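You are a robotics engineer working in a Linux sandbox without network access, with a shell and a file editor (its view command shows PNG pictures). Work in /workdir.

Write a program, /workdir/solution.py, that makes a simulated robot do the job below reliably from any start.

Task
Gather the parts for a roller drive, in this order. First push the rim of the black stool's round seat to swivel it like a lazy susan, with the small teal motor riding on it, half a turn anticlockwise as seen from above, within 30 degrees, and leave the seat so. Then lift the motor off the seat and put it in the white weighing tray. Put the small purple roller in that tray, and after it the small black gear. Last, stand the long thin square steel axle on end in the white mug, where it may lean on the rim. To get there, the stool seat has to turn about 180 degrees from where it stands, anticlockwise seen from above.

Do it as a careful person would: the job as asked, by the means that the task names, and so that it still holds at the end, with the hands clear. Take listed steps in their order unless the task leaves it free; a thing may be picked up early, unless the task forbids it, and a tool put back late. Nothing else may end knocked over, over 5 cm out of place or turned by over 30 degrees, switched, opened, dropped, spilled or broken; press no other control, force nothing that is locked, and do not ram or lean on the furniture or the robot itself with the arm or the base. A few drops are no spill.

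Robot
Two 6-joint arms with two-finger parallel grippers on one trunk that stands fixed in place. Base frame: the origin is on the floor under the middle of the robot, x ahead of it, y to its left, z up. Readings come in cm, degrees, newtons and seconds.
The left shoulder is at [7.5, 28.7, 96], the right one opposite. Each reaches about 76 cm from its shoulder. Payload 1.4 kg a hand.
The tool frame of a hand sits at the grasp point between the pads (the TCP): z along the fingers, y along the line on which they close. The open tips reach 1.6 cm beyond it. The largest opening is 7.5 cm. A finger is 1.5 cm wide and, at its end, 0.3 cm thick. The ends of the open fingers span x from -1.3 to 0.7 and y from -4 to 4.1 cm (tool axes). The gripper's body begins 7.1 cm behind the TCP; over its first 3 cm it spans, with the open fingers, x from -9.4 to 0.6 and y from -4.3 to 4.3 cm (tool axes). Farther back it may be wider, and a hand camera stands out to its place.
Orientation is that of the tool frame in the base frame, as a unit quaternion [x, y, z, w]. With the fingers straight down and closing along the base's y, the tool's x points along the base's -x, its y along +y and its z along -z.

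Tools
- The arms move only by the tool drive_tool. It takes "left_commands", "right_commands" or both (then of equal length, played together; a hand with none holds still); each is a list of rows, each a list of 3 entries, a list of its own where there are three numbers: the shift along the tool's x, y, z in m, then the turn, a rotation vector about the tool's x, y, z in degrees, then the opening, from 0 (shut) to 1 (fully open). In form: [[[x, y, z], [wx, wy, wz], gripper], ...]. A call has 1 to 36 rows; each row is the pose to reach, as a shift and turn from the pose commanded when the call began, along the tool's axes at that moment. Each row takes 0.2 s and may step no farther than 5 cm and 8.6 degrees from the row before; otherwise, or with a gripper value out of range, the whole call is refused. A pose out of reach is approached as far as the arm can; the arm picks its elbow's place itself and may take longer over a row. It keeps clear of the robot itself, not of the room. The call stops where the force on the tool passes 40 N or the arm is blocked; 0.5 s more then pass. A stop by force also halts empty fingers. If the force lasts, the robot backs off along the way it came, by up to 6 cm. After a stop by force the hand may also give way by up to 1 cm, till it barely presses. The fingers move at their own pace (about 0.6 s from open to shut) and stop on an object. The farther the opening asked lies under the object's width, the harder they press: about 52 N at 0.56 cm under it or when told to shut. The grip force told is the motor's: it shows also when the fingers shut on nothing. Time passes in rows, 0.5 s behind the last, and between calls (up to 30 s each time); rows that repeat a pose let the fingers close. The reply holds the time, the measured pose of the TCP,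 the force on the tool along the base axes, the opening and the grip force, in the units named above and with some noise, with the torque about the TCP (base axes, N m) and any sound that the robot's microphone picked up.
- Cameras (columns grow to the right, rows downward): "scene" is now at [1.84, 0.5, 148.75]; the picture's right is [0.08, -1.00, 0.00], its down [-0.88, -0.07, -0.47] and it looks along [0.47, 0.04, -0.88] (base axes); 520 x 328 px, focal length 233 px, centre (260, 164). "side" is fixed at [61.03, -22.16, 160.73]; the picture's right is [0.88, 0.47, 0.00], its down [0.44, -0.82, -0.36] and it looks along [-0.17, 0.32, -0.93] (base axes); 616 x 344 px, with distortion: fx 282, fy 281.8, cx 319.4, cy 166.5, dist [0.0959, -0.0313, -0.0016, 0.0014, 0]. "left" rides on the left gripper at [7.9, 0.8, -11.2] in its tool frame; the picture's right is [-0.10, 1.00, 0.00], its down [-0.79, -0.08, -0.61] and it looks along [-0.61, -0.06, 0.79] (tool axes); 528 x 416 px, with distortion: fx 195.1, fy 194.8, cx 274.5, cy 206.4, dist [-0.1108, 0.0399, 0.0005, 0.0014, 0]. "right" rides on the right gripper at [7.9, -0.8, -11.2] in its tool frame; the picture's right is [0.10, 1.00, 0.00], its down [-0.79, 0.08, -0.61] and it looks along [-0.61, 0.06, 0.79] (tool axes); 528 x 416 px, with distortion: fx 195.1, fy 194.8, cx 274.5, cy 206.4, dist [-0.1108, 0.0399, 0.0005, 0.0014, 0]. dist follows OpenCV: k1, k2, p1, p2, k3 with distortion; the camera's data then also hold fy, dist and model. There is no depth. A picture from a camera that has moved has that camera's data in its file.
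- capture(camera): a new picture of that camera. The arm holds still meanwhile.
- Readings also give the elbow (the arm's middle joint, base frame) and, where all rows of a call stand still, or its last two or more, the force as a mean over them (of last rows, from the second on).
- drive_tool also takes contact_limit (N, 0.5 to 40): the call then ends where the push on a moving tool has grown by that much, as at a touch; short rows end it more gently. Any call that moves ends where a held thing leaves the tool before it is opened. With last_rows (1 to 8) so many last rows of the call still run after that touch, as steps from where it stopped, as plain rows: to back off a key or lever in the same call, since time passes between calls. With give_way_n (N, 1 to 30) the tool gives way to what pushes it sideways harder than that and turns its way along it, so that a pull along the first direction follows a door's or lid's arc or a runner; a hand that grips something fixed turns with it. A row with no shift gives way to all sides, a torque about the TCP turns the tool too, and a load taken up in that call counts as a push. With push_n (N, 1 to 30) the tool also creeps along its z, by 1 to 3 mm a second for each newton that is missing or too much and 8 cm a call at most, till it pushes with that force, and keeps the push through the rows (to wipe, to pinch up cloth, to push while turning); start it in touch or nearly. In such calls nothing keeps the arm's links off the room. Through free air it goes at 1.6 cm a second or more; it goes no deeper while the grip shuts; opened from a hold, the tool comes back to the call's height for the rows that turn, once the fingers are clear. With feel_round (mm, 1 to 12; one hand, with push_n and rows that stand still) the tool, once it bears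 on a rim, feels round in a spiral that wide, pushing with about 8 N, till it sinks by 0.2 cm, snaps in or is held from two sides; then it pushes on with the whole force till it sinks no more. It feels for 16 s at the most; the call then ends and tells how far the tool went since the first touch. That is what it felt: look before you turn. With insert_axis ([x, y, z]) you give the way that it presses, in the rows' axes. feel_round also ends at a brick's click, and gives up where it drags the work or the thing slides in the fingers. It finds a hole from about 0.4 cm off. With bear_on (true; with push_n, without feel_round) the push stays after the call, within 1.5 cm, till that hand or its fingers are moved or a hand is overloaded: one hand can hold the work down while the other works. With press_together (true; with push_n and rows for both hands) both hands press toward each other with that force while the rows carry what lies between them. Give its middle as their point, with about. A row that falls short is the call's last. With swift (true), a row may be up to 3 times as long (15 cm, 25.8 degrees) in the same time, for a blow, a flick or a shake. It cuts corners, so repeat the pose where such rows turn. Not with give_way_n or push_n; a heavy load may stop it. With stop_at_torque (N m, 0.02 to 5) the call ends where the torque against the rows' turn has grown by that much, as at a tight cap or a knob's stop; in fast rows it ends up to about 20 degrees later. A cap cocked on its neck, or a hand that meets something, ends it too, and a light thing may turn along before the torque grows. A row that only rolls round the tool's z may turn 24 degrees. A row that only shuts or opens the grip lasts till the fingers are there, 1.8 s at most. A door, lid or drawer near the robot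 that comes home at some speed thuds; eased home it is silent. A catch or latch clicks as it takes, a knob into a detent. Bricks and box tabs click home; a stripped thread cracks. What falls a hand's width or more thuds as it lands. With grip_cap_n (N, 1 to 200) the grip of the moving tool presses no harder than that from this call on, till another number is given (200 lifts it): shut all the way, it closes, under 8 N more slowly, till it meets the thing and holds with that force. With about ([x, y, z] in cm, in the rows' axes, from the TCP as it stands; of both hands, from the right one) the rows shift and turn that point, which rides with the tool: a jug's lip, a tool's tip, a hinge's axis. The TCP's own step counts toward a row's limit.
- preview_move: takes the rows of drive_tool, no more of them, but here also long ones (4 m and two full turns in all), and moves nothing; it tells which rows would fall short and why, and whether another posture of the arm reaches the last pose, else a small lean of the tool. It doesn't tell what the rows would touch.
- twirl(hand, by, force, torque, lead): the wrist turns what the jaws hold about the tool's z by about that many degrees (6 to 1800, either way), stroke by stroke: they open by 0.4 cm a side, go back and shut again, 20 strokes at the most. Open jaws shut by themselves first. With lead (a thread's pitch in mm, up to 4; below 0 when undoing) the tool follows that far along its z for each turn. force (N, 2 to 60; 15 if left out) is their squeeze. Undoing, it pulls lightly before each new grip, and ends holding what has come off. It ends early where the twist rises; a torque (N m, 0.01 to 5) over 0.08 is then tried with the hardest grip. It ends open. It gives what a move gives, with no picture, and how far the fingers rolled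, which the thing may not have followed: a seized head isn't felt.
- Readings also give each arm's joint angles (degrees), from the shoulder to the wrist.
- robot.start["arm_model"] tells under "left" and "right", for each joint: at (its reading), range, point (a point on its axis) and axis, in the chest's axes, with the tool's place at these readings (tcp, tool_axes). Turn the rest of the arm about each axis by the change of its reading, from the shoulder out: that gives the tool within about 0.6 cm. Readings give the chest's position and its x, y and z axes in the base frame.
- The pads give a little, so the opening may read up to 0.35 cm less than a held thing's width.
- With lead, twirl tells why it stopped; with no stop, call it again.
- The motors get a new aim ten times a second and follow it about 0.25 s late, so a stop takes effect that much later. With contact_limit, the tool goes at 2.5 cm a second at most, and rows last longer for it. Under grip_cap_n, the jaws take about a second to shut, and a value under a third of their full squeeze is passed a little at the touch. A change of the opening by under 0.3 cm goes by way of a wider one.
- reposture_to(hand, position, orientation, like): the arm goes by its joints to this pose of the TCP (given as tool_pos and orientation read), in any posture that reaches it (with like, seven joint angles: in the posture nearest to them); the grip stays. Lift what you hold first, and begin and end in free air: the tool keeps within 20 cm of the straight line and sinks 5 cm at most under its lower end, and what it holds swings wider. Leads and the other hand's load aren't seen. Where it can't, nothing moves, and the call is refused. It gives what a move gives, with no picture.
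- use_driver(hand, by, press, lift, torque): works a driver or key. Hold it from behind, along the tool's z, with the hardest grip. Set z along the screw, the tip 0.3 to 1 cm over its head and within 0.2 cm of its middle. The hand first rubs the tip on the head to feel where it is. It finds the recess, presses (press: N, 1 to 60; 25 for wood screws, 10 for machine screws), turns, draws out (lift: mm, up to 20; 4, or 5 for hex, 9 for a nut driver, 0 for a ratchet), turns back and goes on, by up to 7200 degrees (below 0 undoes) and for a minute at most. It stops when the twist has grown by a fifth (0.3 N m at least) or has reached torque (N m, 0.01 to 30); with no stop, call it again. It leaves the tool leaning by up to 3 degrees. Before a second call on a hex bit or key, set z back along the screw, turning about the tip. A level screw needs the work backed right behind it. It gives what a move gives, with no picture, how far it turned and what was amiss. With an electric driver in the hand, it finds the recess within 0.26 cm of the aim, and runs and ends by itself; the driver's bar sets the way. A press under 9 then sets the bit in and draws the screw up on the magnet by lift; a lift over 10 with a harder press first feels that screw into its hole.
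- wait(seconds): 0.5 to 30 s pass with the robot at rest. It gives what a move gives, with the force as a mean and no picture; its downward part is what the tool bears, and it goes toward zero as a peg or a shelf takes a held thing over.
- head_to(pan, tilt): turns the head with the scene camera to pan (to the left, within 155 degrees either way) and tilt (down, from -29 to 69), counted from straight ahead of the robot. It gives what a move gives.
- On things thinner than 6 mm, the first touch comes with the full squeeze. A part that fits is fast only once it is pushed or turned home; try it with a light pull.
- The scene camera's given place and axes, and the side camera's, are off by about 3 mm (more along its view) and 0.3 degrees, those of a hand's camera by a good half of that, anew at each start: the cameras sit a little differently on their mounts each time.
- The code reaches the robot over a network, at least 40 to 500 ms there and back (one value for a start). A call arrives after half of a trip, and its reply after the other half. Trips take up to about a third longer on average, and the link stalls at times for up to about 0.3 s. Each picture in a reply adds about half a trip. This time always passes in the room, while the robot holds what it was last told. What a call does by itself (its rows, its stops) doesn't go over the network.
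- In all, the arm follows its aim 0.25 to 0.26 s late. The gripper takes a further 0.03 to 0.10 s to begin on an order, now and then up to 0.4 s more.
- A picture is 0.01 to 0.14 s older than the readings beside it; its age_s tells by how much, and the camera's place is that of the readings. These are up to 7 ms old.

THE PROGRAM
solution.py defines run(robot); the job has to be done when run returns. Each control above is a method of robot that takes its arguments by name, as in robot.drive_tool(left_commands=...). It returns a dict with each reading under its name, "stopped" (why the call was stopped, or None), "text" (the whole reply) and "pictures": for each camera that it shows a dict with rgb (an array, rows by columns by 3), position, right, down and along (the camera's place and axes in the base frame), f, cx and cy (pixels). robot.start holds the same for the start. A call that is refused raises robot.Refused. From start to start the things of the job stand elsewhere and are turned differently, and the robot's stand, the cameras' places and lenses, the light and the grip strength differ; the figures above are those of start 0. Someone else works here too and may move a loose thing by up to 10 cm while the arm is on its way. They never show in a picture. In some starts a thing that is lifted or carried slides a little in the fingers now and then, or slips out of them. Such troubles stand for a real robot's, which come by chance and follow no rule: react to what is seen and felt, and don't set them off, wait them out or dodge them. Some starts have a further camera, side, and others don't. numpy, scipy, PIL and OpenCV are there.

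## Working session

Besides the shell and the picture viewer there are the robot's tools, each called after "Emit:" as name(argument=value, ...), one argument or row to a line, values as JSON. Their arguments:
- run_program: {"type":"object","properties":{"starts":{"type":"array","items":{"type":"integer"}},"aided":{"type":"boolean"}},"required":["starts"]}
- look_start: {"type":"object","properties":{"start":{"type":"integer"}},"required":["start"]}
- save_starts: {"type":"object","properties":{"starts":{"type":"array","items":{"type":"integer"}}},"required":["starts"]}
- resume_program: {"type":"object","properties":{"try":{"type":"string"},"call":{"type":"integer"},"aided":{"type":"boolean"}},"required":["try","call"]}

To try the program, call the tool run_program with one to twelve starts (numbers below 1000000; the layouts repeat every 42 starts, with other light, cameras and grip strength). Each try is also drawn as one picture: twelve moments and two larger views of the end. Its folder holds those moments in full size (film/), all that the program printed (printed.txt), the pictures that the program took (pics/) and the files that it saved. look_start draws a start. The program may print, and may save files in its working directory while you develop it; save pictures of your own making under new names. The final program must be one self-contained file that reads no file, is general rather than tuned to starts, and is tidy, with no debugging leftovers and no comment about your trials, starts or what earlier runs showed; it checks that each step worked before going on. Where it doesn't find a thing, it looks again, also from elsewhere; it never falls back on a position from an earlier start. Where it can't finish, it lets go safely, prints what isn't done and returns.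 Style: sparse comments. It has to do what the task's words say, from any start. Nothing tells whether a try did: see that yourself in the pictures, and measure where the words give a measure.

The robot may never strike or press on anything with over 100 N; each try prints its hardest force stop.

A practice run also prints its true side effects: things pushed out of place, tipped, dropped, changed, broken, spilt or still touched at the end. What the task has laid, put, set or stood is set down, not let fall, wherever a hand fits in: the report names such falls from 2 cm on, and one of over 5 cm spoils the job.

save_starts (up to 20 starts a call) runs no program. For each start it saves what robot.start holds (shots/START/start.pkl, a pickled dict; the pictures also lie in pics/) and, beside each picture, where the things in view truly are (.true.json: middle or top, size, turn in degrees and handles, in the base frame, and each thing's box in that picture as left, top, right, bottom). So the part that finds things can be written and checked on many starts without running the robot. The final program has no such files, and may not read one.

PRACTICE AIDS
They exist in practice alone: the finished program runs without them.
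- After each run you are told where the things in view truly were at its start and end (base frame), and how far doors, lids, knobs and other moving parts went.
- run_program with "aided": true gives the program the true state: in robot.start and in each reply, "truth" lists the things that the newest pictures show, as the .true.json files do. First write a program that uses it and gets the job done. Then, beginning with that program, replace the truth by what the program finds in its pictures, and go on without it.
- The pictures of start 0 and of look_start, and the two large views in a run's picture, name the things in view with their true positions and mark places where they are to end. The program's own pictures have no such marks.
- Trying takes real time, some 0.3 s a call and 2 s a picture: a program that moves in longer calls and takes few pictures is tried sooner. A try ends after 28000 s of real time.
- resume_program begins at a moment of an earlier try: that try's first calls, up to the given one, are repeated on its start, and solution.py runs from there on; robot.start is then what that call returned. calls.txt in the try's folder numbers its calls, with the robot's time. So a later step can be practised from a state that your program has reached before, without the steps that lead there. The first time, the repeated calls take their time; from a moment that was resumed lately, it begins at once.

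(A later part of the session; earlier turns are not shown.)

```bash
cd /workdir && cat src/g_job.py
```

```text
RIM_FOLLOWS = 0.88
OPENING = {"motor": 7.0, "roller": 5.0, "gear": 6.4, "axle": 2.8}
HOVER = 14.0


class Job(Eyes):
    def __init__(self, robot):
        super().__init__(robot)
        self.turned, self.unchecked_turn, self.press = 0.0, 0.0, 1.9
        self.wall_gap, self.reach_past = 0.6, 0.0

    # The seat

    def rim_pose(self, angle, radius, twist):
        p = at_height(self.seat, SEAT_Z - 1.5) + heading(angle) * radius
        return p, rot(2, angle + 180) @ rot(1, -32) @ hand_axes(twist)

    def plan_stroke(self, sweep):
        """Hand, twist of the hand and the rim angles from and to which a fingertip can push."""
        angles = np.arange(40.0, 320, 2.5)[::int(np.sign(sweep))]
        options = []
        for hand in SIDE:
            for twist in (0, -15, 15, -30, 30):
                room = np.full(len(angles), 9.0)
                for radius in (SEAT_RADIUS + 0.5, SEAT_RADIUS + 5):
                    q, slack = solve_joints(hand, *self.rim_pose(angles, radius, twist))
                    gap = gaps(TRUNK + [self.bench()] + self.loose("motor"), *arm_spheres(hand, q, 0)).min(1)
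                    room = np.minimum(room, np.minimum(gap, slack * 0.6))
                q, _ = solve_joints(hand, *self.rim_pose(angles, SEAT_RADIUS + 1.5, twist))
                clear = gaps([self.things["motor"].distance], *arm_spheres(hand, q, 0)).min(1) > 2
                for i in np.flatnonzero(clear):
                    for j in range(i + 2, min(i + int(round(abs(sweep) / 2.5)) + 1, len(angles))):
                        least = room[i:j + 1].min()
                        if least > 2.2:
                            options.append((j - i + 2 * min(least, 4.5) - abs(twist) / 10, hand, twist, angles[i], angles[j]))
        if not options:
            raise Setback("the seat's rim is out of reach")
        return max(options)[1:]

    def stroke(self, sweep):
        """Presses the shut fingertips on the rim and carries it round."""
        hand, twist, first, last = self.plan_stroke(sweep)
        arm = self.arms[hand]
        self.park(other(hand))
        arm.grip = 0
        self.go(hand, *self.rim_pose(first, SEAT_RADIUS + 5, twist))
        arm.settle(*self.rim_pose(first, SEAT_RADIUS + 4, twist), within=0.5)
        for radius in SEAT_RADIUS + np.array([0.6, -0.3, -1.2]):
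            arm.line(*self.rim_pose(first, radius, twist), step=0.6)
            touch = norm((arm.pos - self.seat)[:2])
            if touch > radius + 1.2:
                break
        arm.line(*self.rim_pose(first, touch - self.press, twist), step=0.6)
        began = bearing(arm.pos - self.seat)
        p, axes = self.rim_pose(np.linspace(first, last, 60), touch - self.press, twist)
        f0 = self.readings[hand + '_contact_force']  # DEBUG
        with contextlib.suppress(Setback):
            arm.run_through(p + arm.droop, axes, 0.9)
        ended = bearing(arm.pos - self.seat)
        self.unchecked_turn = RIM_FOLLOWS * wrap(ended - began)
        self.turned += self.unchecked_turn
        self.things["motor"] = self.things["motor"].swung(self.seat, self.unchecked_turn)
        print(f"  {hand} tw {twist} {first}..{last} touch {touch:.1f} end {norm((arm.pos - self.seat)[:2]):.1f} z {arm.pos[2]:.1f} droop {arm.droop} F {f0} {self.readings[hand + '_contact_force']}")  # DEBUG
        arm.line(*self.rim_pose(ended, SEAT_RADIUS + 5, twist), step=1.0)

    def check_turn(self):
        """Corrects the seat's turn by the motor's, unless the motor has been shifted on the seat."""
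        expected, seen = self.things["motor"], self.find("motor")
        extra = wrap(seen.yaw - expected.yaw, 180)
        print(f"stroke {self.unchecked_turn:.0f} extra {extra:.0f} off {norm(expected.swung(self.seat, extra).pos - seen.pos):.1f} total {self.turned + extra:.0f}")  # DEBUG
        if norm(expected.swung(self.seat, extra).pos - seen.pos) < 2.5:
            self.turned += extra
            if extra / self.unchecked_turn < -0.45:
                self.press = min(self.press + 0.5, 3.2)
        self.unchecked_turn = 0.0

    def turn_seat(self):
        """One stroke. True once the seat has made its half turn."""
        if self.unchecked_turn:
            self.check_turn()
        missing = 180 - self.turned
        if abs(missing) < 9:
            return True
        self.stroke(missing / np.ceil(abs(missing) / 62) + 6 * np.sign(missing))

    # Picking up

    def grasp_plan(self, hand, thing, rod_cost=None, like=None):
        """The best grasp, or the best one like an earlier one: its cost, the way of it, TCP and tool axes."""
        name = thing.name
        opening = OPENING[name]

        def pose(yaw, tilt, lean, along):
            yaw = thing.yaw + 180 * (yaw > 0) if name in OBLONGS else yaw + bearing(thing.pos - BASE[hand])
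            axes = hand_axes(yaw, tilt, lean)
            if name == "axle":
                along = along + np.sign(along) * (AXLE_LENGTH / 2 - 6.5)
            p = thing.pos + np.multiply.outer(along, heading(thing.yaw)) - axes @ PAD
            tips = np.minimum(axes[..., 2, :] @ [0.6, 0, 1.6], axes[..., 2, :] @ [-1.2, 0, 1.6])
            touch = thing.pos[2] - HEIGHT[name] / 2 - tips + np.abs(axes[..., 2, 1]) * opening / 2
            return at_height(p, np.maximum(p[..., 2], touch + 0.9) if name == "motor" else touch), axes

        def cost(yaw, tilt, lean, along):
            p, axes = pose(yaw, tilt, lean, along)
            total = self.pose_cost(hand, p, axes, opening, but=(name,), wanted=3.0, near=1.0)
            total += self.pose_cost(hand, p - 4.5 * axes[..., 2] + UP, axes, opening, but=(name,), wanted=3.0, near=1.5)
            total += joint_cost(self.arms[hand].solve(p + 0.8 * unit(p - BASE[hand]) + UP, axes)[1]) / 10
            total += (lean / (12 if name == "motor" else 5)) ** 2 + (hinge(-tilt) / 12) ** 2
            if name == "axle":
                free = -np.sign(along)[:, None] * heading(thing.yaw)
                angle = np.degrees(np.arctan2((free * axes[..., 2]).sum(1), (free * axes[..., 0]).sum(1)))
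                return total + (tilt / 25) ** 2 + 0.3 * np.abs(np.abs(along) - 1.5) + np.minimum(rod_cost(angle), 12)
            return total + ((tilt - 30) / 20) ** 2 + (along / 0.6) ** 2

        reach = {"motor": 1.2, "axle": 2.5}.get(name, 0.0)
        way, least = search(cost, [-180, -30, -35, -reach], [180, 55, 35, reach], count=400, like=like, leeway=[6, 8, 5, 0.5])
        return (least, way, *pose(*way))

    def pick(self, hand, name, rod_cost=None):
        arm, thing = self.arms[hand], self.things[name]
        self.park(other(hand))
        arm.trust_readings()
        arm.grip = OPENING[name]
        cost, way, p, axes = self.grasp_plan(hand, thing, rod_cost)
        print(f"pick {name} {hand} cost {cost:.1f} way {way} q {arm.solve(p, axes)[0].round()}")  # DEBUG
        if cost > UNFIT:
            raise Setback(f"the {hand} hand cannot get at the {name}")
        self.go(hand, p - 4.5 * axes[:, 2] + UP, axes)
        self.look_close(hand, name)
        if arm.solve(p, axes)[1] < 2:
            _, way, p, axes = self.grasp_plan(hand, thing, rod_cost, way)
        arm.settle(p - 2.5 * axes[:, 2] + 0.6 * UP, axes)
        self.look_close(hand, name, 0.4)
        arm.settle(p - 2.5 * axes[:, 2] + 0.6 * UP, axes)
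        if name == "motor":
            arm.settle(p, axes, within=0.3, step=0.8)
        else:
            arm.settle(p + 1.0 * UP, axes, step=0.8)
            arm.lower(p)
        arm.set_grip(0)
        self.note(hand, "gripped " + name)  # DEBUG
        if not arm.holds(name):
            arm.set_grip(OPENING[name])
            raise Setback(f"the fingers missed the {name}")
        arm.held = name
        arm.held_at = (thing.pos - (arm.pos if name == "motor" else at_height(arm.pos, p[2]))) @ arm.axes * [1, 0, 1]
        ahead = unit(arm.axes.T @ heading(thing.yaw if name in OBLONGS else bearing(axes[:, 1]) + 90) * [1, 0, 1])
        if name == "axle":
            ahead *= np.sign(ahead @ arm.held_at)
        arm.held_axes = rod_axes(np.degrees(np.arctan2(ahead[2], ahead[0])))
        del self.things[name]
        arm.line(p + 2 * UP - 0.7 * axes[:, 2], axes, step=0.7)
        arm.line(p - 4.5 * axes[:, 2] + UP, axes)
        self.note(hand, "lifted " + name)  # DEBUG

    # Setting down

    def fall_guess(self, hand, local):
        """How far a small part would have to fall at these spots of the tray."""
        tray = self.things["tray"]
        way = tray.local(BASE[hand])[:2] - local[..., :2]
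        pitch = np.radians(np.clip(30 + 3 * (73 - norm(way)), 10, 70))
        run = ((TRAY[:2] / 2 - local[..., :2] * np.sign(way)) / np.maximum(np.abs(unit(way)), 1e-6)).min(-1)
        fall = np.maximum(3.4 + 0.9 / np.cos(pitch) - run * np.tan(pitch), 2 - 0.26 * (np.degrees(pitch) - 30))
        return hinge(fall) + hinge(norm(way) - 74)

    def tray_plan(self, hand, like=None):
        """The best way to leave the held part in the tray, or the best one like an earlier one; its TCP and tool axes."""
        arm, tray = self.arms[hand], self.things["tray"]
        name, load = arm.held, arm.load
        later = PARTS[PARTS.index(name) + 1:]
        inside = [self.things[part] for part in PARTS if self.in_tray(part)]

        def pose(u, v, fall, pitch, swing, roll):
            spot = tray.place(np.stack([u, v, fall + TRAY_FLOOR - TRAY[2] / 2], -1))
            axes = wrist_axes(hand, spot, pitch, swing, roll)
            under = (axes[..., 2, :] @ (load[:, :3] - arm.held_at).T - load[:, 3]).min(-1)
            return spot - np.multiply.outer(under, UP) - axes @ arm.held_at, axes

        def cost(u, v, fall, pitch, swing, roll, *spots):
            p, axes = pose(u, v, fall, pitch, swing, roll)
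            total = self.pose_cost(hand, p, axes, arm.width + 0.5, load, wanted=self.wall_gap + 0.5, near=self.wall_gap)
            total += joint_cost(arm.solve(at_height(p, np.maximum(p[:, 2], tray.pos[2] + 5)), axes)[1]) / 20
            body = p[:, None] + load[:, :3] @ axes.transpose(0, 2, 1)
            spare = (TRAY[:2] / 2 - TRAY_WALL - np.abs(tray.local(body)[..., :2])).min(-1)
            total += 2 * gap_cost((spare - load[:, 3]).min(1), self.wall_gap + 0.2)
            for thing in inside:
                total += 6 * np.clip(0.6 - (thing.distance(at_height(body, thing.pos[2])) - load[:, 3]).min(1), 0, 2.5)
            drop = body[..., 2].mean(1) - (tray.pos[2] - TRAY[2] / 2 + TRAY_FLOOR + HEIGHT[name] / 2)
            tipped = np.degrees(np.arccos(np.clip(np.abs(axes[:, 2] @ arm.held_axes[:, 2]), 0, 1)))
            total += fall + 0.5 * drop + 1.5 * hinge(drop - 1.3) ** 2 + (tipped / 25) ** 2 + (hinge(tipped - 30) / 8) ** 2
            taken = [(tray.local(body), load[:, 3])]
            for part, su, sv in zip(later, spots[::2], spots[1::2]):
                spot = np.stack([su, sv, 0 * su], -1)
                spare = (TRAY[:2] / 2 - TRAY_WALL - np.abs(spot[:, :2])).min(1)
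                for centres, radii in taken:
                    spare = np.minimum(spare, (norm((centres - spot[:, None])[..., :2]) - radii).min(1))
                for thing in inside:
                    spare = np.minimum(spare, thing.distance(at_height(tray.place(spot), thing.pos[2])))
                guess = self.fall_guess(hand, spot)
                total += 3 * hinge(GRIP_WIDTH[part] / 2 + 1.0 - spare) ** 2 + guess + hinge(guess - 1.3) ** 2
                taken.append((spot[:, None], GRIP_WIDTH[part] / 2))
            return total

        high = np.array([5, 3.5, 4.2, 90, 40, 45] + [5, 3.5] * len(later))
        low = -high
        low[2:4] = 0, 10
        best, least = search(cost, low, high, 1200, 12, like, [1.5, 1.5, 5, 6, 6, 8] + [2, 2] * len(later))
        print(f"tray plan {name} cost {least:.1f} {best} q {arm.solve(*pose(*best[:6]))[0].round()}")  # DEBUG
        if least > 100:
            raise Setback("the tray is out of reach")
        return (best, *pose(*best[:6]))

    def put_in_tray(self, hand):
        arm = self.arms[hand]
        name = arm.held  # DEBUG
        arm.trust_readings()
        way, p, axes = self.tray_plan(hand)
        self.face(hand, self.things["tray"].pos, 24, axes @ GAZE - 0.5 * UP, like=arm.nearest_joints(p, axes))
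        self.look_close(hand, "tray")
        way, p, axes = self.tray_plan(hand, way)
        self.go(hand, p + (TRAY[2] + 3 - way[2]) * UP, axes)
        if self.register(hand, "tray", 0.6):
            way, p, axes = self.tray_plan(hand, way)
        fall = way[2]
        above = p + (TRAY[2] + 1 - fall) * UP
        arm.settle(above, axes)
        arm.settle(p + 1.0 * UP, axes, step=0.7, within=0.3)
        if fall < 0.5:
            arm.lower(p, beyond=1.0)
        else:
            arm.settle(p, axes, step=0.5, within=0.3)
        print("set at", arm.pos - p)  # DEBUG
        if arm.pos[2] - p[2] > max(TRAY[2] - TRAY_FLOOR - 1.2 - fall, 0.8):
            arm.line(above + 2 * UP, axes, step=0.7)
            self.wall_gap += 0.3
            raise Setback(f"the {arm.held} caught on the tray's rim")
        self.let_go(hand)
        arm.line(at_height(arm.pos, above[2] + 1), axes, step=0.7)
        arm.line(above + 2.5 * UP - 2.5 * axes[:, 2], axes)
        self.note(hand, "released " + name)  # DEBUG

    def let_go(self, hand):
        arm = self.arms[hand]
        name = arm.held
        self.note(hand, "down " + name)  # DEBUG
        self.things[name] = Thing(name, arm.pos + arm.axes @ arm.held_at, bearing(arm.axes @ arm.held_axes[:, 0]))
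        arm.release(arm.width + 0.8)

    def put_on_bench(self, hand, taker=None):
        """Leaves the held thing on a free spot of the bench, where the taker can get at it."""
        arm = self.arms[hand]
        name, load = arm.held, arm.load
        arm.trust_readings()
        level = rot(0, 180 * (arm.held_axes[2, 2] > 0)) @ arm.held_axes.T

        def pose(depth, side, yaw):
            spot, axes = self.on_bench(np.stack([depth, side, 0 * side + HEIGHT[name] / 2], -1)), rot(2, yaw) @ level
            return spot, spot - axes @ arm.held_at, axes

        def cost(depth, side, yaw):
            spot, p, axes = pose(depth, side, yaw)
            total = self.pose_cost(hand, p, axes, OPENING[name], load, wanted=3.0, near=2.0)
            total += joint_cost(solve_joints(hand, p + 3 * UP, axes)[1]) / 10
            if taker:
                toward = bearing(spot - BASE[taker])
                toward += wrap(yaw - toward, 180) * (name == "motor")
                total += np.min([self.pose_cost(taker, spot + heading(toward), hand_axes(toward, tilt), OPENING[name], wanted=3.0, near=2.0)
                                 + tilt / 20 for tilt in (20, 30, 40)], 0)
            return total + hinge(6 - depth) ** 2 / 2

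        best, least = search(cost, [3.5, -45, -180], [20, 45, 180])
        print("relay", best, least)  # DEBUG
        if least > UNFIT:
            raise Setback(f"no free spot to pass the {name} on")
        _, p, axes = pose(*best)
        self.go(hand, p + 3 * UP - axes[:, 2], axes)
        arm.settle(p + 1.2 * UP, axes, within=0.4)
        arm.lower(p)
        self.let_go(hand)
        arm.grip = OPENING[name]
        arm.line(p - 5 * axes[:, 2] + UP, axes, step=1.0)

    def arrived(self, name):
        """Whether a part lies in the tray; if not, finds it."""
        left_there = self.in_tray(name)
        if left_there and self.look_into_tray(name):
            return True
        try:
            self.find(name)
        except Unseen:
            if left_there:
                print(f"The {name} was let go in the tray, but shows neither there nor anywhere else.")
            elif not self.look_into_tray(name):
                raise
            return True
        return False

    def gather(self, name):
        """One move that brings a part nearer to the tray. True once it lies there."""
        hand = self.holder()
        if hand is None and self.arrived(name):
            return True
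        reach = {h: norm((self.things["tray"].pos - BASE[h])[:2]) for h in SIDE}
        put = {h: hinge(reach[h] - 64) ** 2 / 6 + 100 * (reach[h] > max(76, min(reach.values()))) for h in SIDE}
        onward = {h: min(put[h], put[other(h)] + 10) for h in SIDE}
        if hand is None:
            self.pick(min(SIDE, key=lambda h: self.grasp_plan(h, self.things[name])[0] + onward[h]), name)
        elif onward[hand] < put[hand]:
            self.put_on_bench(hand, other(hand))
        else:
            self.put_in_tray(hand)

    # The axle

    def standing_pose(self, held_at, held_axes, yaw, lean_x, lean_y):
        """TCP and tool axes that put the axle's free end on the mug's floor."""
        axes = rot(0, lean_x) @ rot(1, lean_y) @ rot(2, yaw) @ rot(1, 90) @ np.swapaxes(held_axes, -1, -2)
        down = (axes @ held_axes)[..., 0]
        foot = self.things["mug"].pos + (MUG_FLOOR - HEIGHT["mug"] / 2) * UP + 4 * down * [1, 1, 0]
        return foot - AXLE_LENGTH / 2 * down - (axes @ held_at[..., None])[..., 0], axes, down

    def standing_cost(self, hand, held_at, held_axes, yaw, lean_x, lean_y):
        p, axes, down = self.standing_pose(held_at, held_axes, yaw, lean_x, lean_y)
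        total = self.pose_cost(hand, p, axes, 2.5, but=("axle",), wanted=2.5, near=1.5)
        q, slack = solve_joints(hand, p - HOVER * down, axes)
        total += joint_cost(slack) + (hinge(SURE_ELBOW - q[:, 2]) / 8) ** 2
        total += joint_cost(solve_joints(hand, p - HOVER * down + 2 * unit(p - BASE[hand]), axes)[1]) / 20
        return total + (lean_x ** 2 + lean_y ** 2) / 50

    def rod_costs(self, hand):
        """The cost of standing the axle in the mug, as a function of its angle in that hand."""
        angles = np.arange(-20.0, 201, 10)
        angle, yaw, lean_x, lean_y = combos(angles, np.arange(0, 360, 10), [-8, 0, 8], [-8, 0, 8])
        held_axes = rod_axes(angle)
        held_at = held_axes[..., 0] * (AXLE_LENGTH / 2 - STUB)
        costs = self.standing_cost(hand, held_at, held_axes, yaw, lean_x, lean_y).reshape(len(angles), -1).min(1)
        return lambda a: np.interp(wrap(a - 90) + 90, angles, costs, left=200, right=200)

    def standing_plan(self, hand):
        arm = self.arms[hand]
        best, least = search(lambda *x: self.standing_cost(hand, arm.held_at, arm.held_axes, *x), [-180, -15, -15], [180, 15, 15])
        return (least, *self.standing_pose(arm.held_at, arm.held_axes, *best))

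    def handover_plan(self, hand, rod_cost):
        """Poses of the giving and the taking hand, and the axle's angle in the latter."""
        giver, taker = self.arms[hand], other(hand)
        meet = giver.held_at + giver.held_axes[:, 0] * (AXLE_LENGTH / 2 - STUB)
        solids = self.furniture() + self.loose()
        floor = rod_cost(np.arange(-20.0, 200, 5)).min()

        def poses(x, y, z, yaw, slope, spin, quarter, angle):
            point = np.stack([x, y, z], -1)
            rod = rot(2, yaw) @ rot(1, slope) @ rot(0, spin)
            gives = rod @ giver.held_axes.T
            takes = rod @ rot(0, 90 * np.round(quarter)) @ rot(2, 180) @ np.swapaxes(rod_axes(angle), -1, -2)
            return point - gives @ meet, gives, point, takes

        def cost(*x):
            p, gives, point, takes = poses(*x)
            q_give, slack = solve_joints(hand, p, gives)
            total = joint_cost(slack - 3) + joint_cost(solve_joints(hand, p - 5 * gives[..., 2], gives)[1])
            q_take, slack = solve_joints(taker, point, takes)
            total += joint_cost(slack - 6) + joint_cost(solve_joints(taker, point - 6 * takes[..., 2], takes)[1])
            total += joint_cost(solve_joints(taker, point + 2 * unit(point - BASE[taker]), takes)[1])
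            ok = total < 100
            a, ra = arm_spheres(hand, q_give[ok], 2.0)
            b, rb = arm_spheres(taker, q_take[ok], 5.5)
            square = (a ** 2).sum(-1)[:, :, None] + (b ** 2).sum(-1)[:, None] - 2 * a @ b.transpose(0, 2, 1)
            between = (np.sqrt(hinge(square)) - ra[:, None] - rb).min((1, 2))
            around = np.minimum(gaps(solids, a, ra).min(1), gaps(solids, b, rb).min(1))
            total[ok] += np.minimum(2 * gap_cost(between, 6.0) + 2 * gap_cost(around, 7.0), 90)
            middle = p + gives @ giver.held_at
            total += 0.15 * hinge(self.edge + 6 - middle @ heading(self.bench_yaw)) + 0.08 * (middle[:, 2] - BENCH_Z)
            return total + (np.minimum(rod_cost(x[-1]) - floor, 60) if floor < UNFIT else 0) + ((x[-1] - 15) / 20) ** 2

        best, least = search(cost, [25, -30, 78, -180, -70, -180, -0.49, -10], [62, 30, 115, 180, 70, 180, 3.49, 40],
                             count=2500, rounds=14)
        print("handover", best.round(), least)  # DEBUG
        if least > UNFIT:
            raise Setback("no room to pass the axle from hand to hand")
        return (*poses(*best), best[-1])

    def hand_over(self, hand):
        giver, taker = self.arms[hand], self.arms[other(hand)]
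        p, gives, point, takes, angle = self.handover_plan(hand, self.rod_costs(taker.hand))
        self.park(taker.hand)
        self.go(hand, p, gives)
        giver.settle(p, gives, within=0.3)
        taker.grip = 5.5
        self.go(taker.hand, point - 6 * takes[:, 2], takes)
        taker.settle(point - 4 * takes[:, 2], takes, within=0.3)
        self.note(taker.hand, "offer axle")  # DEBUG
        taker.settle(point + self.reach_past * takes[:, 2], takes, within=0.3, step=0.8)
        self.note(taker.hand, "around axle")  # DEBUG
        taker.set_grip(0)
        self.note(taker.hand, "both hold")  # DEBUG
        if not taker.holds("axle"):
            taker.set_grip(5.5)
            self.reach_past = min(self.reach_past + 1.5, 3.0)
            raise Setback("the fingers missed the axle")
        taker.held, taker.held_axes = "axle", rod_axes(angle)
        taker.held_at = taker.held_axes[:, 0] * (AXLE_LENGTH / 2 - STUB)
        giver.release(3.0)
        giver.line(p - 5 * gives[:, 2], gives, step=1.0)
        self.note(taker.hand, "taken")  # DEBUG
        self.park(hand)

    def watch_mug(self, hand, hover, axes):
        """Holds the axle beside the mug while the other hand takes its post. Gives its view and the head's of the empty mug."""
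        arm, mug = self.arms[hand], self.things["mug"]
        aside = np.arange(-60.0, 61, 15)
        spots = hover + UP + 10.5 * heading(bearing(BASE[hand] - mug.pos) + aside)
        costs = self.pose_cost(hand, spots, np.tile(axes, (len(spots), 1, 1)), arm.width, arm.load, wanted=4.0, near=4.0)
        self.go(hand, spots[np.argmin(costs + np.abs(aside) / 30)], axes)
        needed = [balls(*arm.spheres(arm.nearest_joints(hover + k * UP, axes))) for k in (2, -HOVER)]
        across = heading(bearing(mug.pos - HEAD) + 70 * SIDE[hand])
        self.face(other(hand), mug.pos + 10 * UP, 30, across - 0.5 * UP, keep_off=needed)
        return self.look_close(other(hand), "mug"), self.snap("scene")

    def put_in_mug(self, hand):
        """True if the axle shows standing in the mug afterwards."""
        arm, mug = self.arms[hand], self.things["mug"]
        arm.trust_readings()
        _, p, axes, down = self.standing_plan(hand)
        print("standing", _, solve_joints(hand, p, axes)[0].round(), down)  # DEBUG
        hover = p - HOVER * down
        goal = hover + axes @ arm.held_at + AXLE_LENGTH / 2 * down
        before = self.watch_mug(hand, hover, axes)
        for _ in range(4):
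            arm.settle(hover, axes, within=0.3)
            miss = goal - self.look_at_foot(hand, before)
            hover = at_height(arm.pos + miss, hover[2])
            if norm(miss[:2]) < 1:
                break
        else:
            raise Setback("the axle cannot be brought over the mug")
        arm.settle(hover, axes, within=0.3)
        arm.line(hover + (HOVER - 3.5) * down, axes, step=0.8)
        height = arm.lower(hover + (HOVER - 2) * down, beyond=6.6)
        self.note(hand, "standing")  # DEBUG
        if height > 3:
            arm.line(hover, axes, step=1.0)
            raise Setback("the axle did not go into the mug")
        self.standing_axle = cylinder(mug.pos, 9, BENCH_Z + HEIGHT["mug"], BENCH_Z + MUG_FLOOR + AXLE_LENGTH)
        self.false_axles.append(mug.pos + np.vstack([ring(4, z=4), ring(8, z=16)]))
        for width in (1.5, 3.0, 5.0, FULL_OPEN):
            arm.release(width)
        arm.line(arm.pos + np.maximum(-12 * axes[:, 2], [-12, -12, 2]), axes, step=0.6)
        self.note(hand, "left standing")  # DEBUG
        self.park(hand)
        return self.sees_standing(other(hand), before)

    def stand_axle(self):
        """One move that brings the axle nearer to the mug. True once it stands there."""
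        hand = self.holder()
        if hand and self.standing_plan(hand)[0] < 13:
            return self.put_in_mug(hand)
        if hand:
            return self.hand_over(hand)
        try:
            axle = self.find("axle")
        except Unseen:
            if not self.standing_axle:
                self.false_axles.clear()
                raise
            print("The axle was let go in the mug, but shows neither there nor anywhere else.")
            return True
        self.standing_axle = None
        rod_cost = {h: self.rod_costs(h) for h in SIDE}
        hand = min(SIDE, key=lambda h: self.grasp_plan(h, axle, rod_cost[h])[0])
        self.pick(hand, "axle", rod_cost[hand])

    # The whole job

    def persist(self, move):
        """Repeats a move till it reports its goal reached."""
        setbacks, stuck = 0, False
        for _ in range(30):
            try:
                if stuck:
                    stuck = False
                    self.back_off()
                if move():
                    return True
            except (Setback, self.robot.Refused) as why:
                print("Setback:", why)
                setbacks, stuck = setbacks + 1, True
                if setbacks > 7:
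                    break
        return False

    def clear_hands(self):
        while self.holder():
            self.put_on_bench(self.holder())
        for hand in SIDE:
            self.park(hand)
        return True

    def work(self):
        steps = [("find the things", self.survey), ("turn the seat", self.turn_seat),
                 *((f"put the {name} in the tray", functools.partial(self.gather, name)) for name in PARTS),
                 ("stand the axle in the mug", self.stand_axle)]
        while steps and self.persist(steps[0][1]):
            steps.pop(0)
        undone = [what for what, _ in steps] + ([] if self.persist(self.clear_hands) else ["clear the hands"])
        print("Not done: " + "; ".join(undone) if undone else "Done.")
```

```bash
cd /workdir && cat src/f_eyes.py src/x_spy.py src/z_run.py; cat lv.py mv.py st.py
```

```text
CLOSE_MATCH = {"motor": 0.5, "roller": 0.68, "gear": 0.7, "axle": 0.55, "tray": 0.38, "mug": 0.45}


class Eyes(Room):
    """Finds things from the head, and from close by measures how far a hand is off its readings."""

    def __init__(self, robot):
        super().__init__(robot)
        self.close_match, self.false_axles = dict(CLOSE_MATCH), []

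    def snap(self, camera):
        view = View(self.robot.capture(camera=camera)["pictures"][camera])
        if camera in self.arms:
            arm = self.arms[camera]
            view = view.but(pos=arm.pos + arm.skew @ (view.pos - arm.read_pose()[0]), axes=arm.skew @ view.axes)
        else:
            view = view.without(grid([5, 16.2], np.linspace(-41.5, 41.5, 9), 89.3).reshape(-1, 3))
        for hand, arm in self.arms.items():
            arm.mask(view, 0.2 if hand == camera else 1.0)
        return view

    def turn_head(self, pan):
        self.readings.update(self.robot.head_to(pan=float(pan), tilt=52))

    def survey(self):
        for hand in SIDE:
            self.park(hand)
        for pan in (self.readings["head pan, tilt"][0], 0, -45, 45):
            self.turn_head(pan)
            seat = spot_seat(self.snap("scene"))
            if seat is not None:
                self.turn_head(bearing(seat))
                view = self.snap("scene")
                seat = spot_seat(view)
            bench = seat is not None and spot_bench(view, seat)
            if bench:
                break
        else:
            raise Setback("the stool at the bench is not in sight")
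        self.seat, (self.bench_yaw, self.edge) = seat, bench
        self.clutter = Clutter(view, self.on_bench(np.array([2, -90, 0])), self.bench_yaw)
        for aside in (14, -14, 0):
            if all([name in self.things or self.spot(view, name) for name in SPOTTERS]):
                break
            self.turn_head(bearing(seat) + aside)
            view = self.snap("scene")
        for name in ("tray", "mug", "motor"):
            if name not in self.things:
                self.find(name)
        return True

    def on_bench(self, local):
        """Points counted from the bench's edge before the seat."""
        axes = rot(2, self.bench_yaw)
        return (local + [self.edge, self.seat @ axes[:, 1], BENCH_Z]) @ axes.T

    def spot(self, view, name, everywhere=True):
        """Looks for a thing near its last place and then on the rest of bench and seat, and notes where it is."""
        last, z = self.things.get(name), HEIGHT[name] / 2
        bench = self.on_bench(grid(np.arange(0.5, 44, 0.6), np.arange(-45, 45, 0.6), z).reshape(-1, 3))
        seat = disc(at_height(self.seat, SEAT_Z + z), SEAT_RADIUS - 0.5, 0.6)
        if name in PARTS and "tray" in self.things:
            bench = bench[(np.abs(self.things["tray"].local(bench)) > TRAY / 2 + 1).any(1)]
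        for place in self.false_axles * (name == "axle"):
            view = view.without(place)
        regions = [seat, bench] if name == "motor" else [bench]
        nearby = [spots[norm(spots - last.pos) < (23 if name == "axle" else 12)] for spots in regions] if last else []
        for spots in nearby + regions * everywhere:
            spots = spots[view.shows(spots)] if len(spots) else spots
            thing = len(spots) and SPOTTERS[name](view, spots)
            if thing:
                break
        else:
            return False
        if last and name == "tray":
            thing.yaw = last.yaw + wrap(thing.yaw - last.yaw, 180)
            for part in filter(self.in_tray, PARTS):
                self.things[part] = self.things[part].swung(last.pos, thing.yaw - last.yaw, thing.pos - last.pos)
        self.things[name] = thing
        self.clutter.leave_out(view, thing)
        return True

    def outlooks(self, target):
        """Views of a place: from the head, from the head turned and with both arms away, and from the free hands."""
        for hand, arm in self.arms.items():
            if self.hides(hand, arm.joints, target, 7 if target[2] < BENCH_Z else 20):
                self.step_aside(hand, target)
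        view = self.snap("scene")
        for name, thing in list(self.things.items()):
            if name != "motor" and (name == "tray" or not self.in_tray(name)) and view.shows(thing.corners()).all():
                self.spot(view, name, everywhere=False)
        yield view
        for hand in SIDE:
            self.step_aside(hand, target)
        for aside in (12, 0):
            self.turn_head(bearing(self.seat) + aside)
            yield self.snap("scene")
        for hand in sorted(SIDE, key=lambda h: norm(target - BASE[h])):
            if not self.arms[hand].held:
                self.step_aside(other(hand), target)
                self.face(hand, target, 35, -UP)
                yield self.snap(hand)

    def find(self, name):
        target = self.things[name].pos if name in self.things else self.on_bench(np.array([15, 0, 0]))
        if not any(self.spot(view, name) for view in self.outlooks(target)):
            raise Unseen(f"the {name} is not in sight")
        return self.things[name]

    def register(self, hand, name, leeway=1.0):
        """Corrects the hand's readings by where its camera shows a thing. Gives the corrected view, if the thing is there."""
        arm, thing, view = self.arms[hand], self.things[name], self.snap(hand)
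        score, shift, skew = match_close(view, OUTLINES[name], thing.pos, rot(2, thing.yaw), arm.pos,
                                         leeway * np.array([1.6, 1.6, 0.35 if name == "axle" else 1.0]), 4 * leeway * (name in OBLONGS))
        print(f"  close {name} {hand} {score:.2f} shift {shift} skew {rotvec(skew).round(1)}")  # DEBUG
        if score < self.close_match[name] or norm(shift) > 5 * leeway:
            return None
        view = view.but(pos=arm.pos + shift + skew @ (view.pos - arm.pos), axes=skew @ view.axes)
        arm.shift, arm.skew = arm.shift + shift, skew @ arm.skew
        return view

    def look_close(self, hand, name, leeway=1.0):
        view, expected = self.register(hand, name, leeway), self.things[name]
        if view is None:
            self.back_off()
            if norm(self.find(name).pos - expected.pos) < 1.5:
                if name == "axle":
                    self.false_axles.append(expected.corners(0.5))
                else:
                    self.close_match[name] = max(0.85 * self.close_match[name], 0.72 * CLOSE_MATCH[name])
            raise Setback(f"the {name} did not show where it was expected")
        return view

    def look_into_tray(self, name):
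        """Whether a part lies in the tray; notes where it and the earlier ones lie."""
        tray = self.things["tray"]
        for hand in sorted(SIDE, key=lambda h: norm(tray.pos - BASE[h]) + 0.3 * norm(tray.pos - self.arms[h].pos)):
            self.park(other(hand))
            self.face(hand, tray.pos, 24, -UP)
            view, seen = self.look_close(hand, "tray"), {}
            for part in PARTS[:PARTS.index(name) + 1]:
                thing = spot_in_tray(view, tray, part, seen.values())
                if thing:
                    seen[part] = thing
            self.things.update(seen)
            if name in seen:
                return True
        return False

    def look_at_foot(self, hand, before):
        """The free end of the axle held over the mug, as the other hand and the head see it."""
        arm, mug = self.arms[hand], self.things["mug"]
        views = self.look_close(other(hand), "mug", 0.4), self.snap("scene")
        if self.spot(views[1], "mug", everywhere=False) and norm(self.things["mug"].pos - mug.pos) > 1.2:
            raise Setback("the mug has moved")
        self.things["mug"] = mug
        middle, down = arm.pos + arm.axes @ arm.held_at, arm.axes @ arm.held_axes[:, 0]
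        scores, foot, down = match_hanging([view.news(old) for view, old in zip(views, before)],
                                           middle + AXLE_LENGTH / 2 * down, middle - (AXLE_LENGTH / 2 - STUB) * down)
        print("  foot", np.array(scores), foot - mug.pos, down)  # DEBUG
        if scores[0] < 0.22:
            raise Setback("the axle does not show over the mug")
        return foot

    def sees_standing(self, watcher, before):
        views = self.register(watcher, "mug", 0.4) or self.snap(watcher), self.snap("scene")
        near, far = (standing_score(view.news(old), self.things["mug"]) for view, old in zip(views, before))
        print(f"  standing {near:.2f} {far:.2f}")  # DEBUG
        return near > 0.27 or far > 0.42




import pickle,time,traceback,sys
NAMES={'motor':'spare motor','roller':'roller','gear':'small spur gear','axle':'square axle','tray':'weighing tray','mug':'mug','bottle':'water bottle'}
class Spy:
    def __init__(s,robot): s.r=robot; s.start=robot.start; s.Refused=robot.Refused; s.T={}; s.log=[]; s.moves=[]; s.last={}; s.job=None; s.take(robot.start); s.n=0
    def take(s,r):
        for t in r.get('truth') or []: s.T[t['name']]=t
        s.last.update({k:v for k,v in r.items() if k not in('pictures','truth','text','arm_model')})
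    def __getattr__(s,n):
        def f(**k):
            r=getattr(s.r,n)(**k); s.take(r); s.n+=1; j=s.job
            fr=sys._getframe(1); tag=[]
            while fr and fr.f_code.co_name!='persist' and len(tag)<9: tag.append(fr.f_code.co_name+(':'+fr.f_locals['name'] if isinstance(fr.f_locals.get('name'),str) else '')); fr=fr.f_back
            if r.get('stopped'): print('  STOP',s.n,r['stopped'],tag)
            txt=r.get('text') or ''
            for ln in txt.splitlines():
                if 'sound' in ln.lower() or 'thud' in ln.lower(): print('  SOUND',s.n,ln)
            arms={h:dict(shift=a.shift.copy(),skew=a.skew.copy(),held=a.held,held_at=a.held_at,held_axes=a.held_axes,aim=a.aim) for h,a in j.arms.items()}
            if n=='capture': s.log.append(dict(n=s.n,tag=' '.join(tag[1:4]),cam=k['camera'],pic=r['pictures'][k['camera']],T=dict(s.T),fresh=[t['name'] for t in r.get('truth') or []],r=dict(s.last),arms=arms,things={m:(t.pos.copy(),t.yaw) for m,t in j.things.items()},room=(j.seat,j.bench_yaw,j.edge)))
            else: s.moves.append(dict(n=s.n,tag=tag,r=dict(s.last),arms=arms,k=k))
            return r
        return f
class Dev(Job):
    was={}
    def true(s,n):
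        t=s.robot.T.get(NAMES[n])
        if not t: return None
        p=np.array(t['centre']); yaw=t.get('yaw',0)+90*(n=='motor')
        return Thing(n,p-1.9*heading(yaw)*(n=='mug'),yaw)
    def snap(s,c):
        v=super().snap(c)
        for n in NAMES:
            t=s.true(n)
            if t and NAMES[n] in s.robot.log[-1]['fresh']:
                o=s.was.get(n)
                if o and n in s.things and not s.unchecked_turn and (norm(t.pos-o.pos)>0.6 or abs(wrap(t.yaw-o.yaw))>5): print('  MOVED',n,t.pos-o.pos,wrap(t.yaw-o.yaw),'call',s.robot.n)
                s.was[n]=t if n in s.things else None
        return v
    def spot(s,view,n,everywhere=True):
        ok=super().spot(view,n,everywhere); t=s.true(n)
        if not ok: print('  NOT SPOTTED',n,everywhere,'pic',len(s.robot.log)-1)
        elif t:
            e=s.things[n].pos-t.pos; y=wrap(s.things[n].yaw-t.yaw,180 if n in('tray','axle') else 360)*(n in('motor','tray','axle','mug'))
            if everywhere or norm(e)>1.8: print(f"  spot {n} {s.things[n].pos} err {e} {y:.0f} pic {len(s.robot.log)-1} call {s.robot.n}",'BAD'*int(norm(e)>2.2))
        elif everywhere: print(f"  spot {n} {s.things[n].pos} {s.things[n].yaw:.0f} pic {len(s.robot.log)-1} call {s.robot.n}")
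        return ok
    def look_into_tray(s,n):
        ok=super().look_into_tray(n)
        for m in PARTS[:PARTS.index(n)+1]:
            if s.true(m) and m in s.things: print('  tray has',m,'err',s.things[m].pos-s.things['tray'].pos-s.true(m).pos+s.true('tray').pos,'true local',s.true('tray').local(s.true(m).pos),'tilt',s.robot.T[NAMES[m]]['tilt'])
        return ok
    def note(s,h,tag):
        a=s.arms[h]; n=tag.split()[-1]; n=n if n in NAMES else 'axle'
        if not s.robot.T: return print(' ',tag,'w',a.width,'call',s.robot.n)
        s.snap(h); t=s.robot.T[NAMES[n]]; s.robot.log[-1]['tag']=tag
        print(' ',tag,'w',a.width,'obj',t['centre'],'tilt',t['tilt'],'in read tool',(t['centre']-a.read_pose()[0])@a.read_pose()[1],'held_at',a.held_at if a.held else None,'call',s.robot.n,'pic',len(s.robot.log)-1)
def run(robot):
    np.set_printoptions(precision=2,suppress=True,linewidth=200)
    spy=Spy(robot); t=time.process_time(); spy.job=Dev(spy)
    with open('out.txt','w') as f, contextlib.redirect_stdout(f):
        try: spy.job.work()
        except Exception: traceback.print_exc(file=f)
        print('cpu',round(time.process_time()-t),'calls',spy.n,'pics',len(spy.log))
    pickle.dump(spy.log,open('log.pkl','wb')); pickle.dump(spy.moves,open('moves.pkl','wb'))
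    print(''.join(l for l in open('out.txt') if l.startswith(('Setback','Not done','Done','The ','Traceback'))))


def run(robot):
    Job(robot).work()
import pickle,sys,cv2,numpy as np
from mont import mont
def LL(run): return pickle.load(open(f'runs/{run}/log.pkl','rb'))
if __name__=='__main__':
    L=LL(sys.argv[1]); cols=int(sys.argv[2]); sc=float(sys.argv[3]); idx=[int(a) for a in sys.argv[4:]]
    mont([L[i]['pic']['rgb'][:,:,::-1].copy() for i in idx],'v/m.png',cols,sc,[f"{i} {L[i]['cam']} {L[i]['tag']}" for i in idx])
from an1 import *
run,h,a,b=sys.argv[1],sys.argv[2],int(sys.argv[3]),int(sys.argv[4])
for m in pickle.load(open(f'runs/{run}/moves.pkl','rb')):
    if a<=m['n']<=b:
        A=bel(m,h); k=m['k'].get(h+'_commands'); goal=A.aim[0]+A.aim[1]@k[-1][0]*100+A.shift if k else None
        print(m['n'],[t for t in m['tag'] if t not in('drive','run_through','line')][:3],'pos',A.pos,'cmd',goal,'F',m['r'][h+'_contact_force'],'w',A.width,'q',A.joints.round())
import pickle,glob,time,sys,os,io,contextlib
exec(''.join(open('/workdir/src/'+f).read() for f in('a_geom.py','b_world.py','c_view.py','c_look.py','c_spot.py','d_arm.py','e_room.py','f_eyes.py','g_job.py')))
from lv import LL
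from mont import mont
np.set_printoptions(precision=2,suppress=True,linewidth=200)
NAMES={'motor':'spare motor','roller':'roller','gear':'small spur gear','axle':'square axle','tray':'weighing tray','mug':'mug','seat':'stool seat','bottle':'water bottle'}
def true(l,n):
    t=l['T'][NAMES[n]]; p=np.array(t['centre']); yaw=t.get('yaw',0)+90*(n=='motor')
    return Thing(n,p-1.9*heading(yaw)*(n=='mug'),yaw)
class R:
    Refused=KeyError
    def __init__(s,l): s.start=l['r']; s.l=l
    def capture(s,camera): return {'pictures':{camera:s.l['pic']}}
def job_at(l):
    j=Job(R(l)); j.seat,j.bench_yaw,j.edge=l['room']; j.things={n:Thing(n,*v) for n,v in l['things'].items()}
    for h in SIDE: vars(j.arms[h]).update(l['arms'][h])
    return j
```

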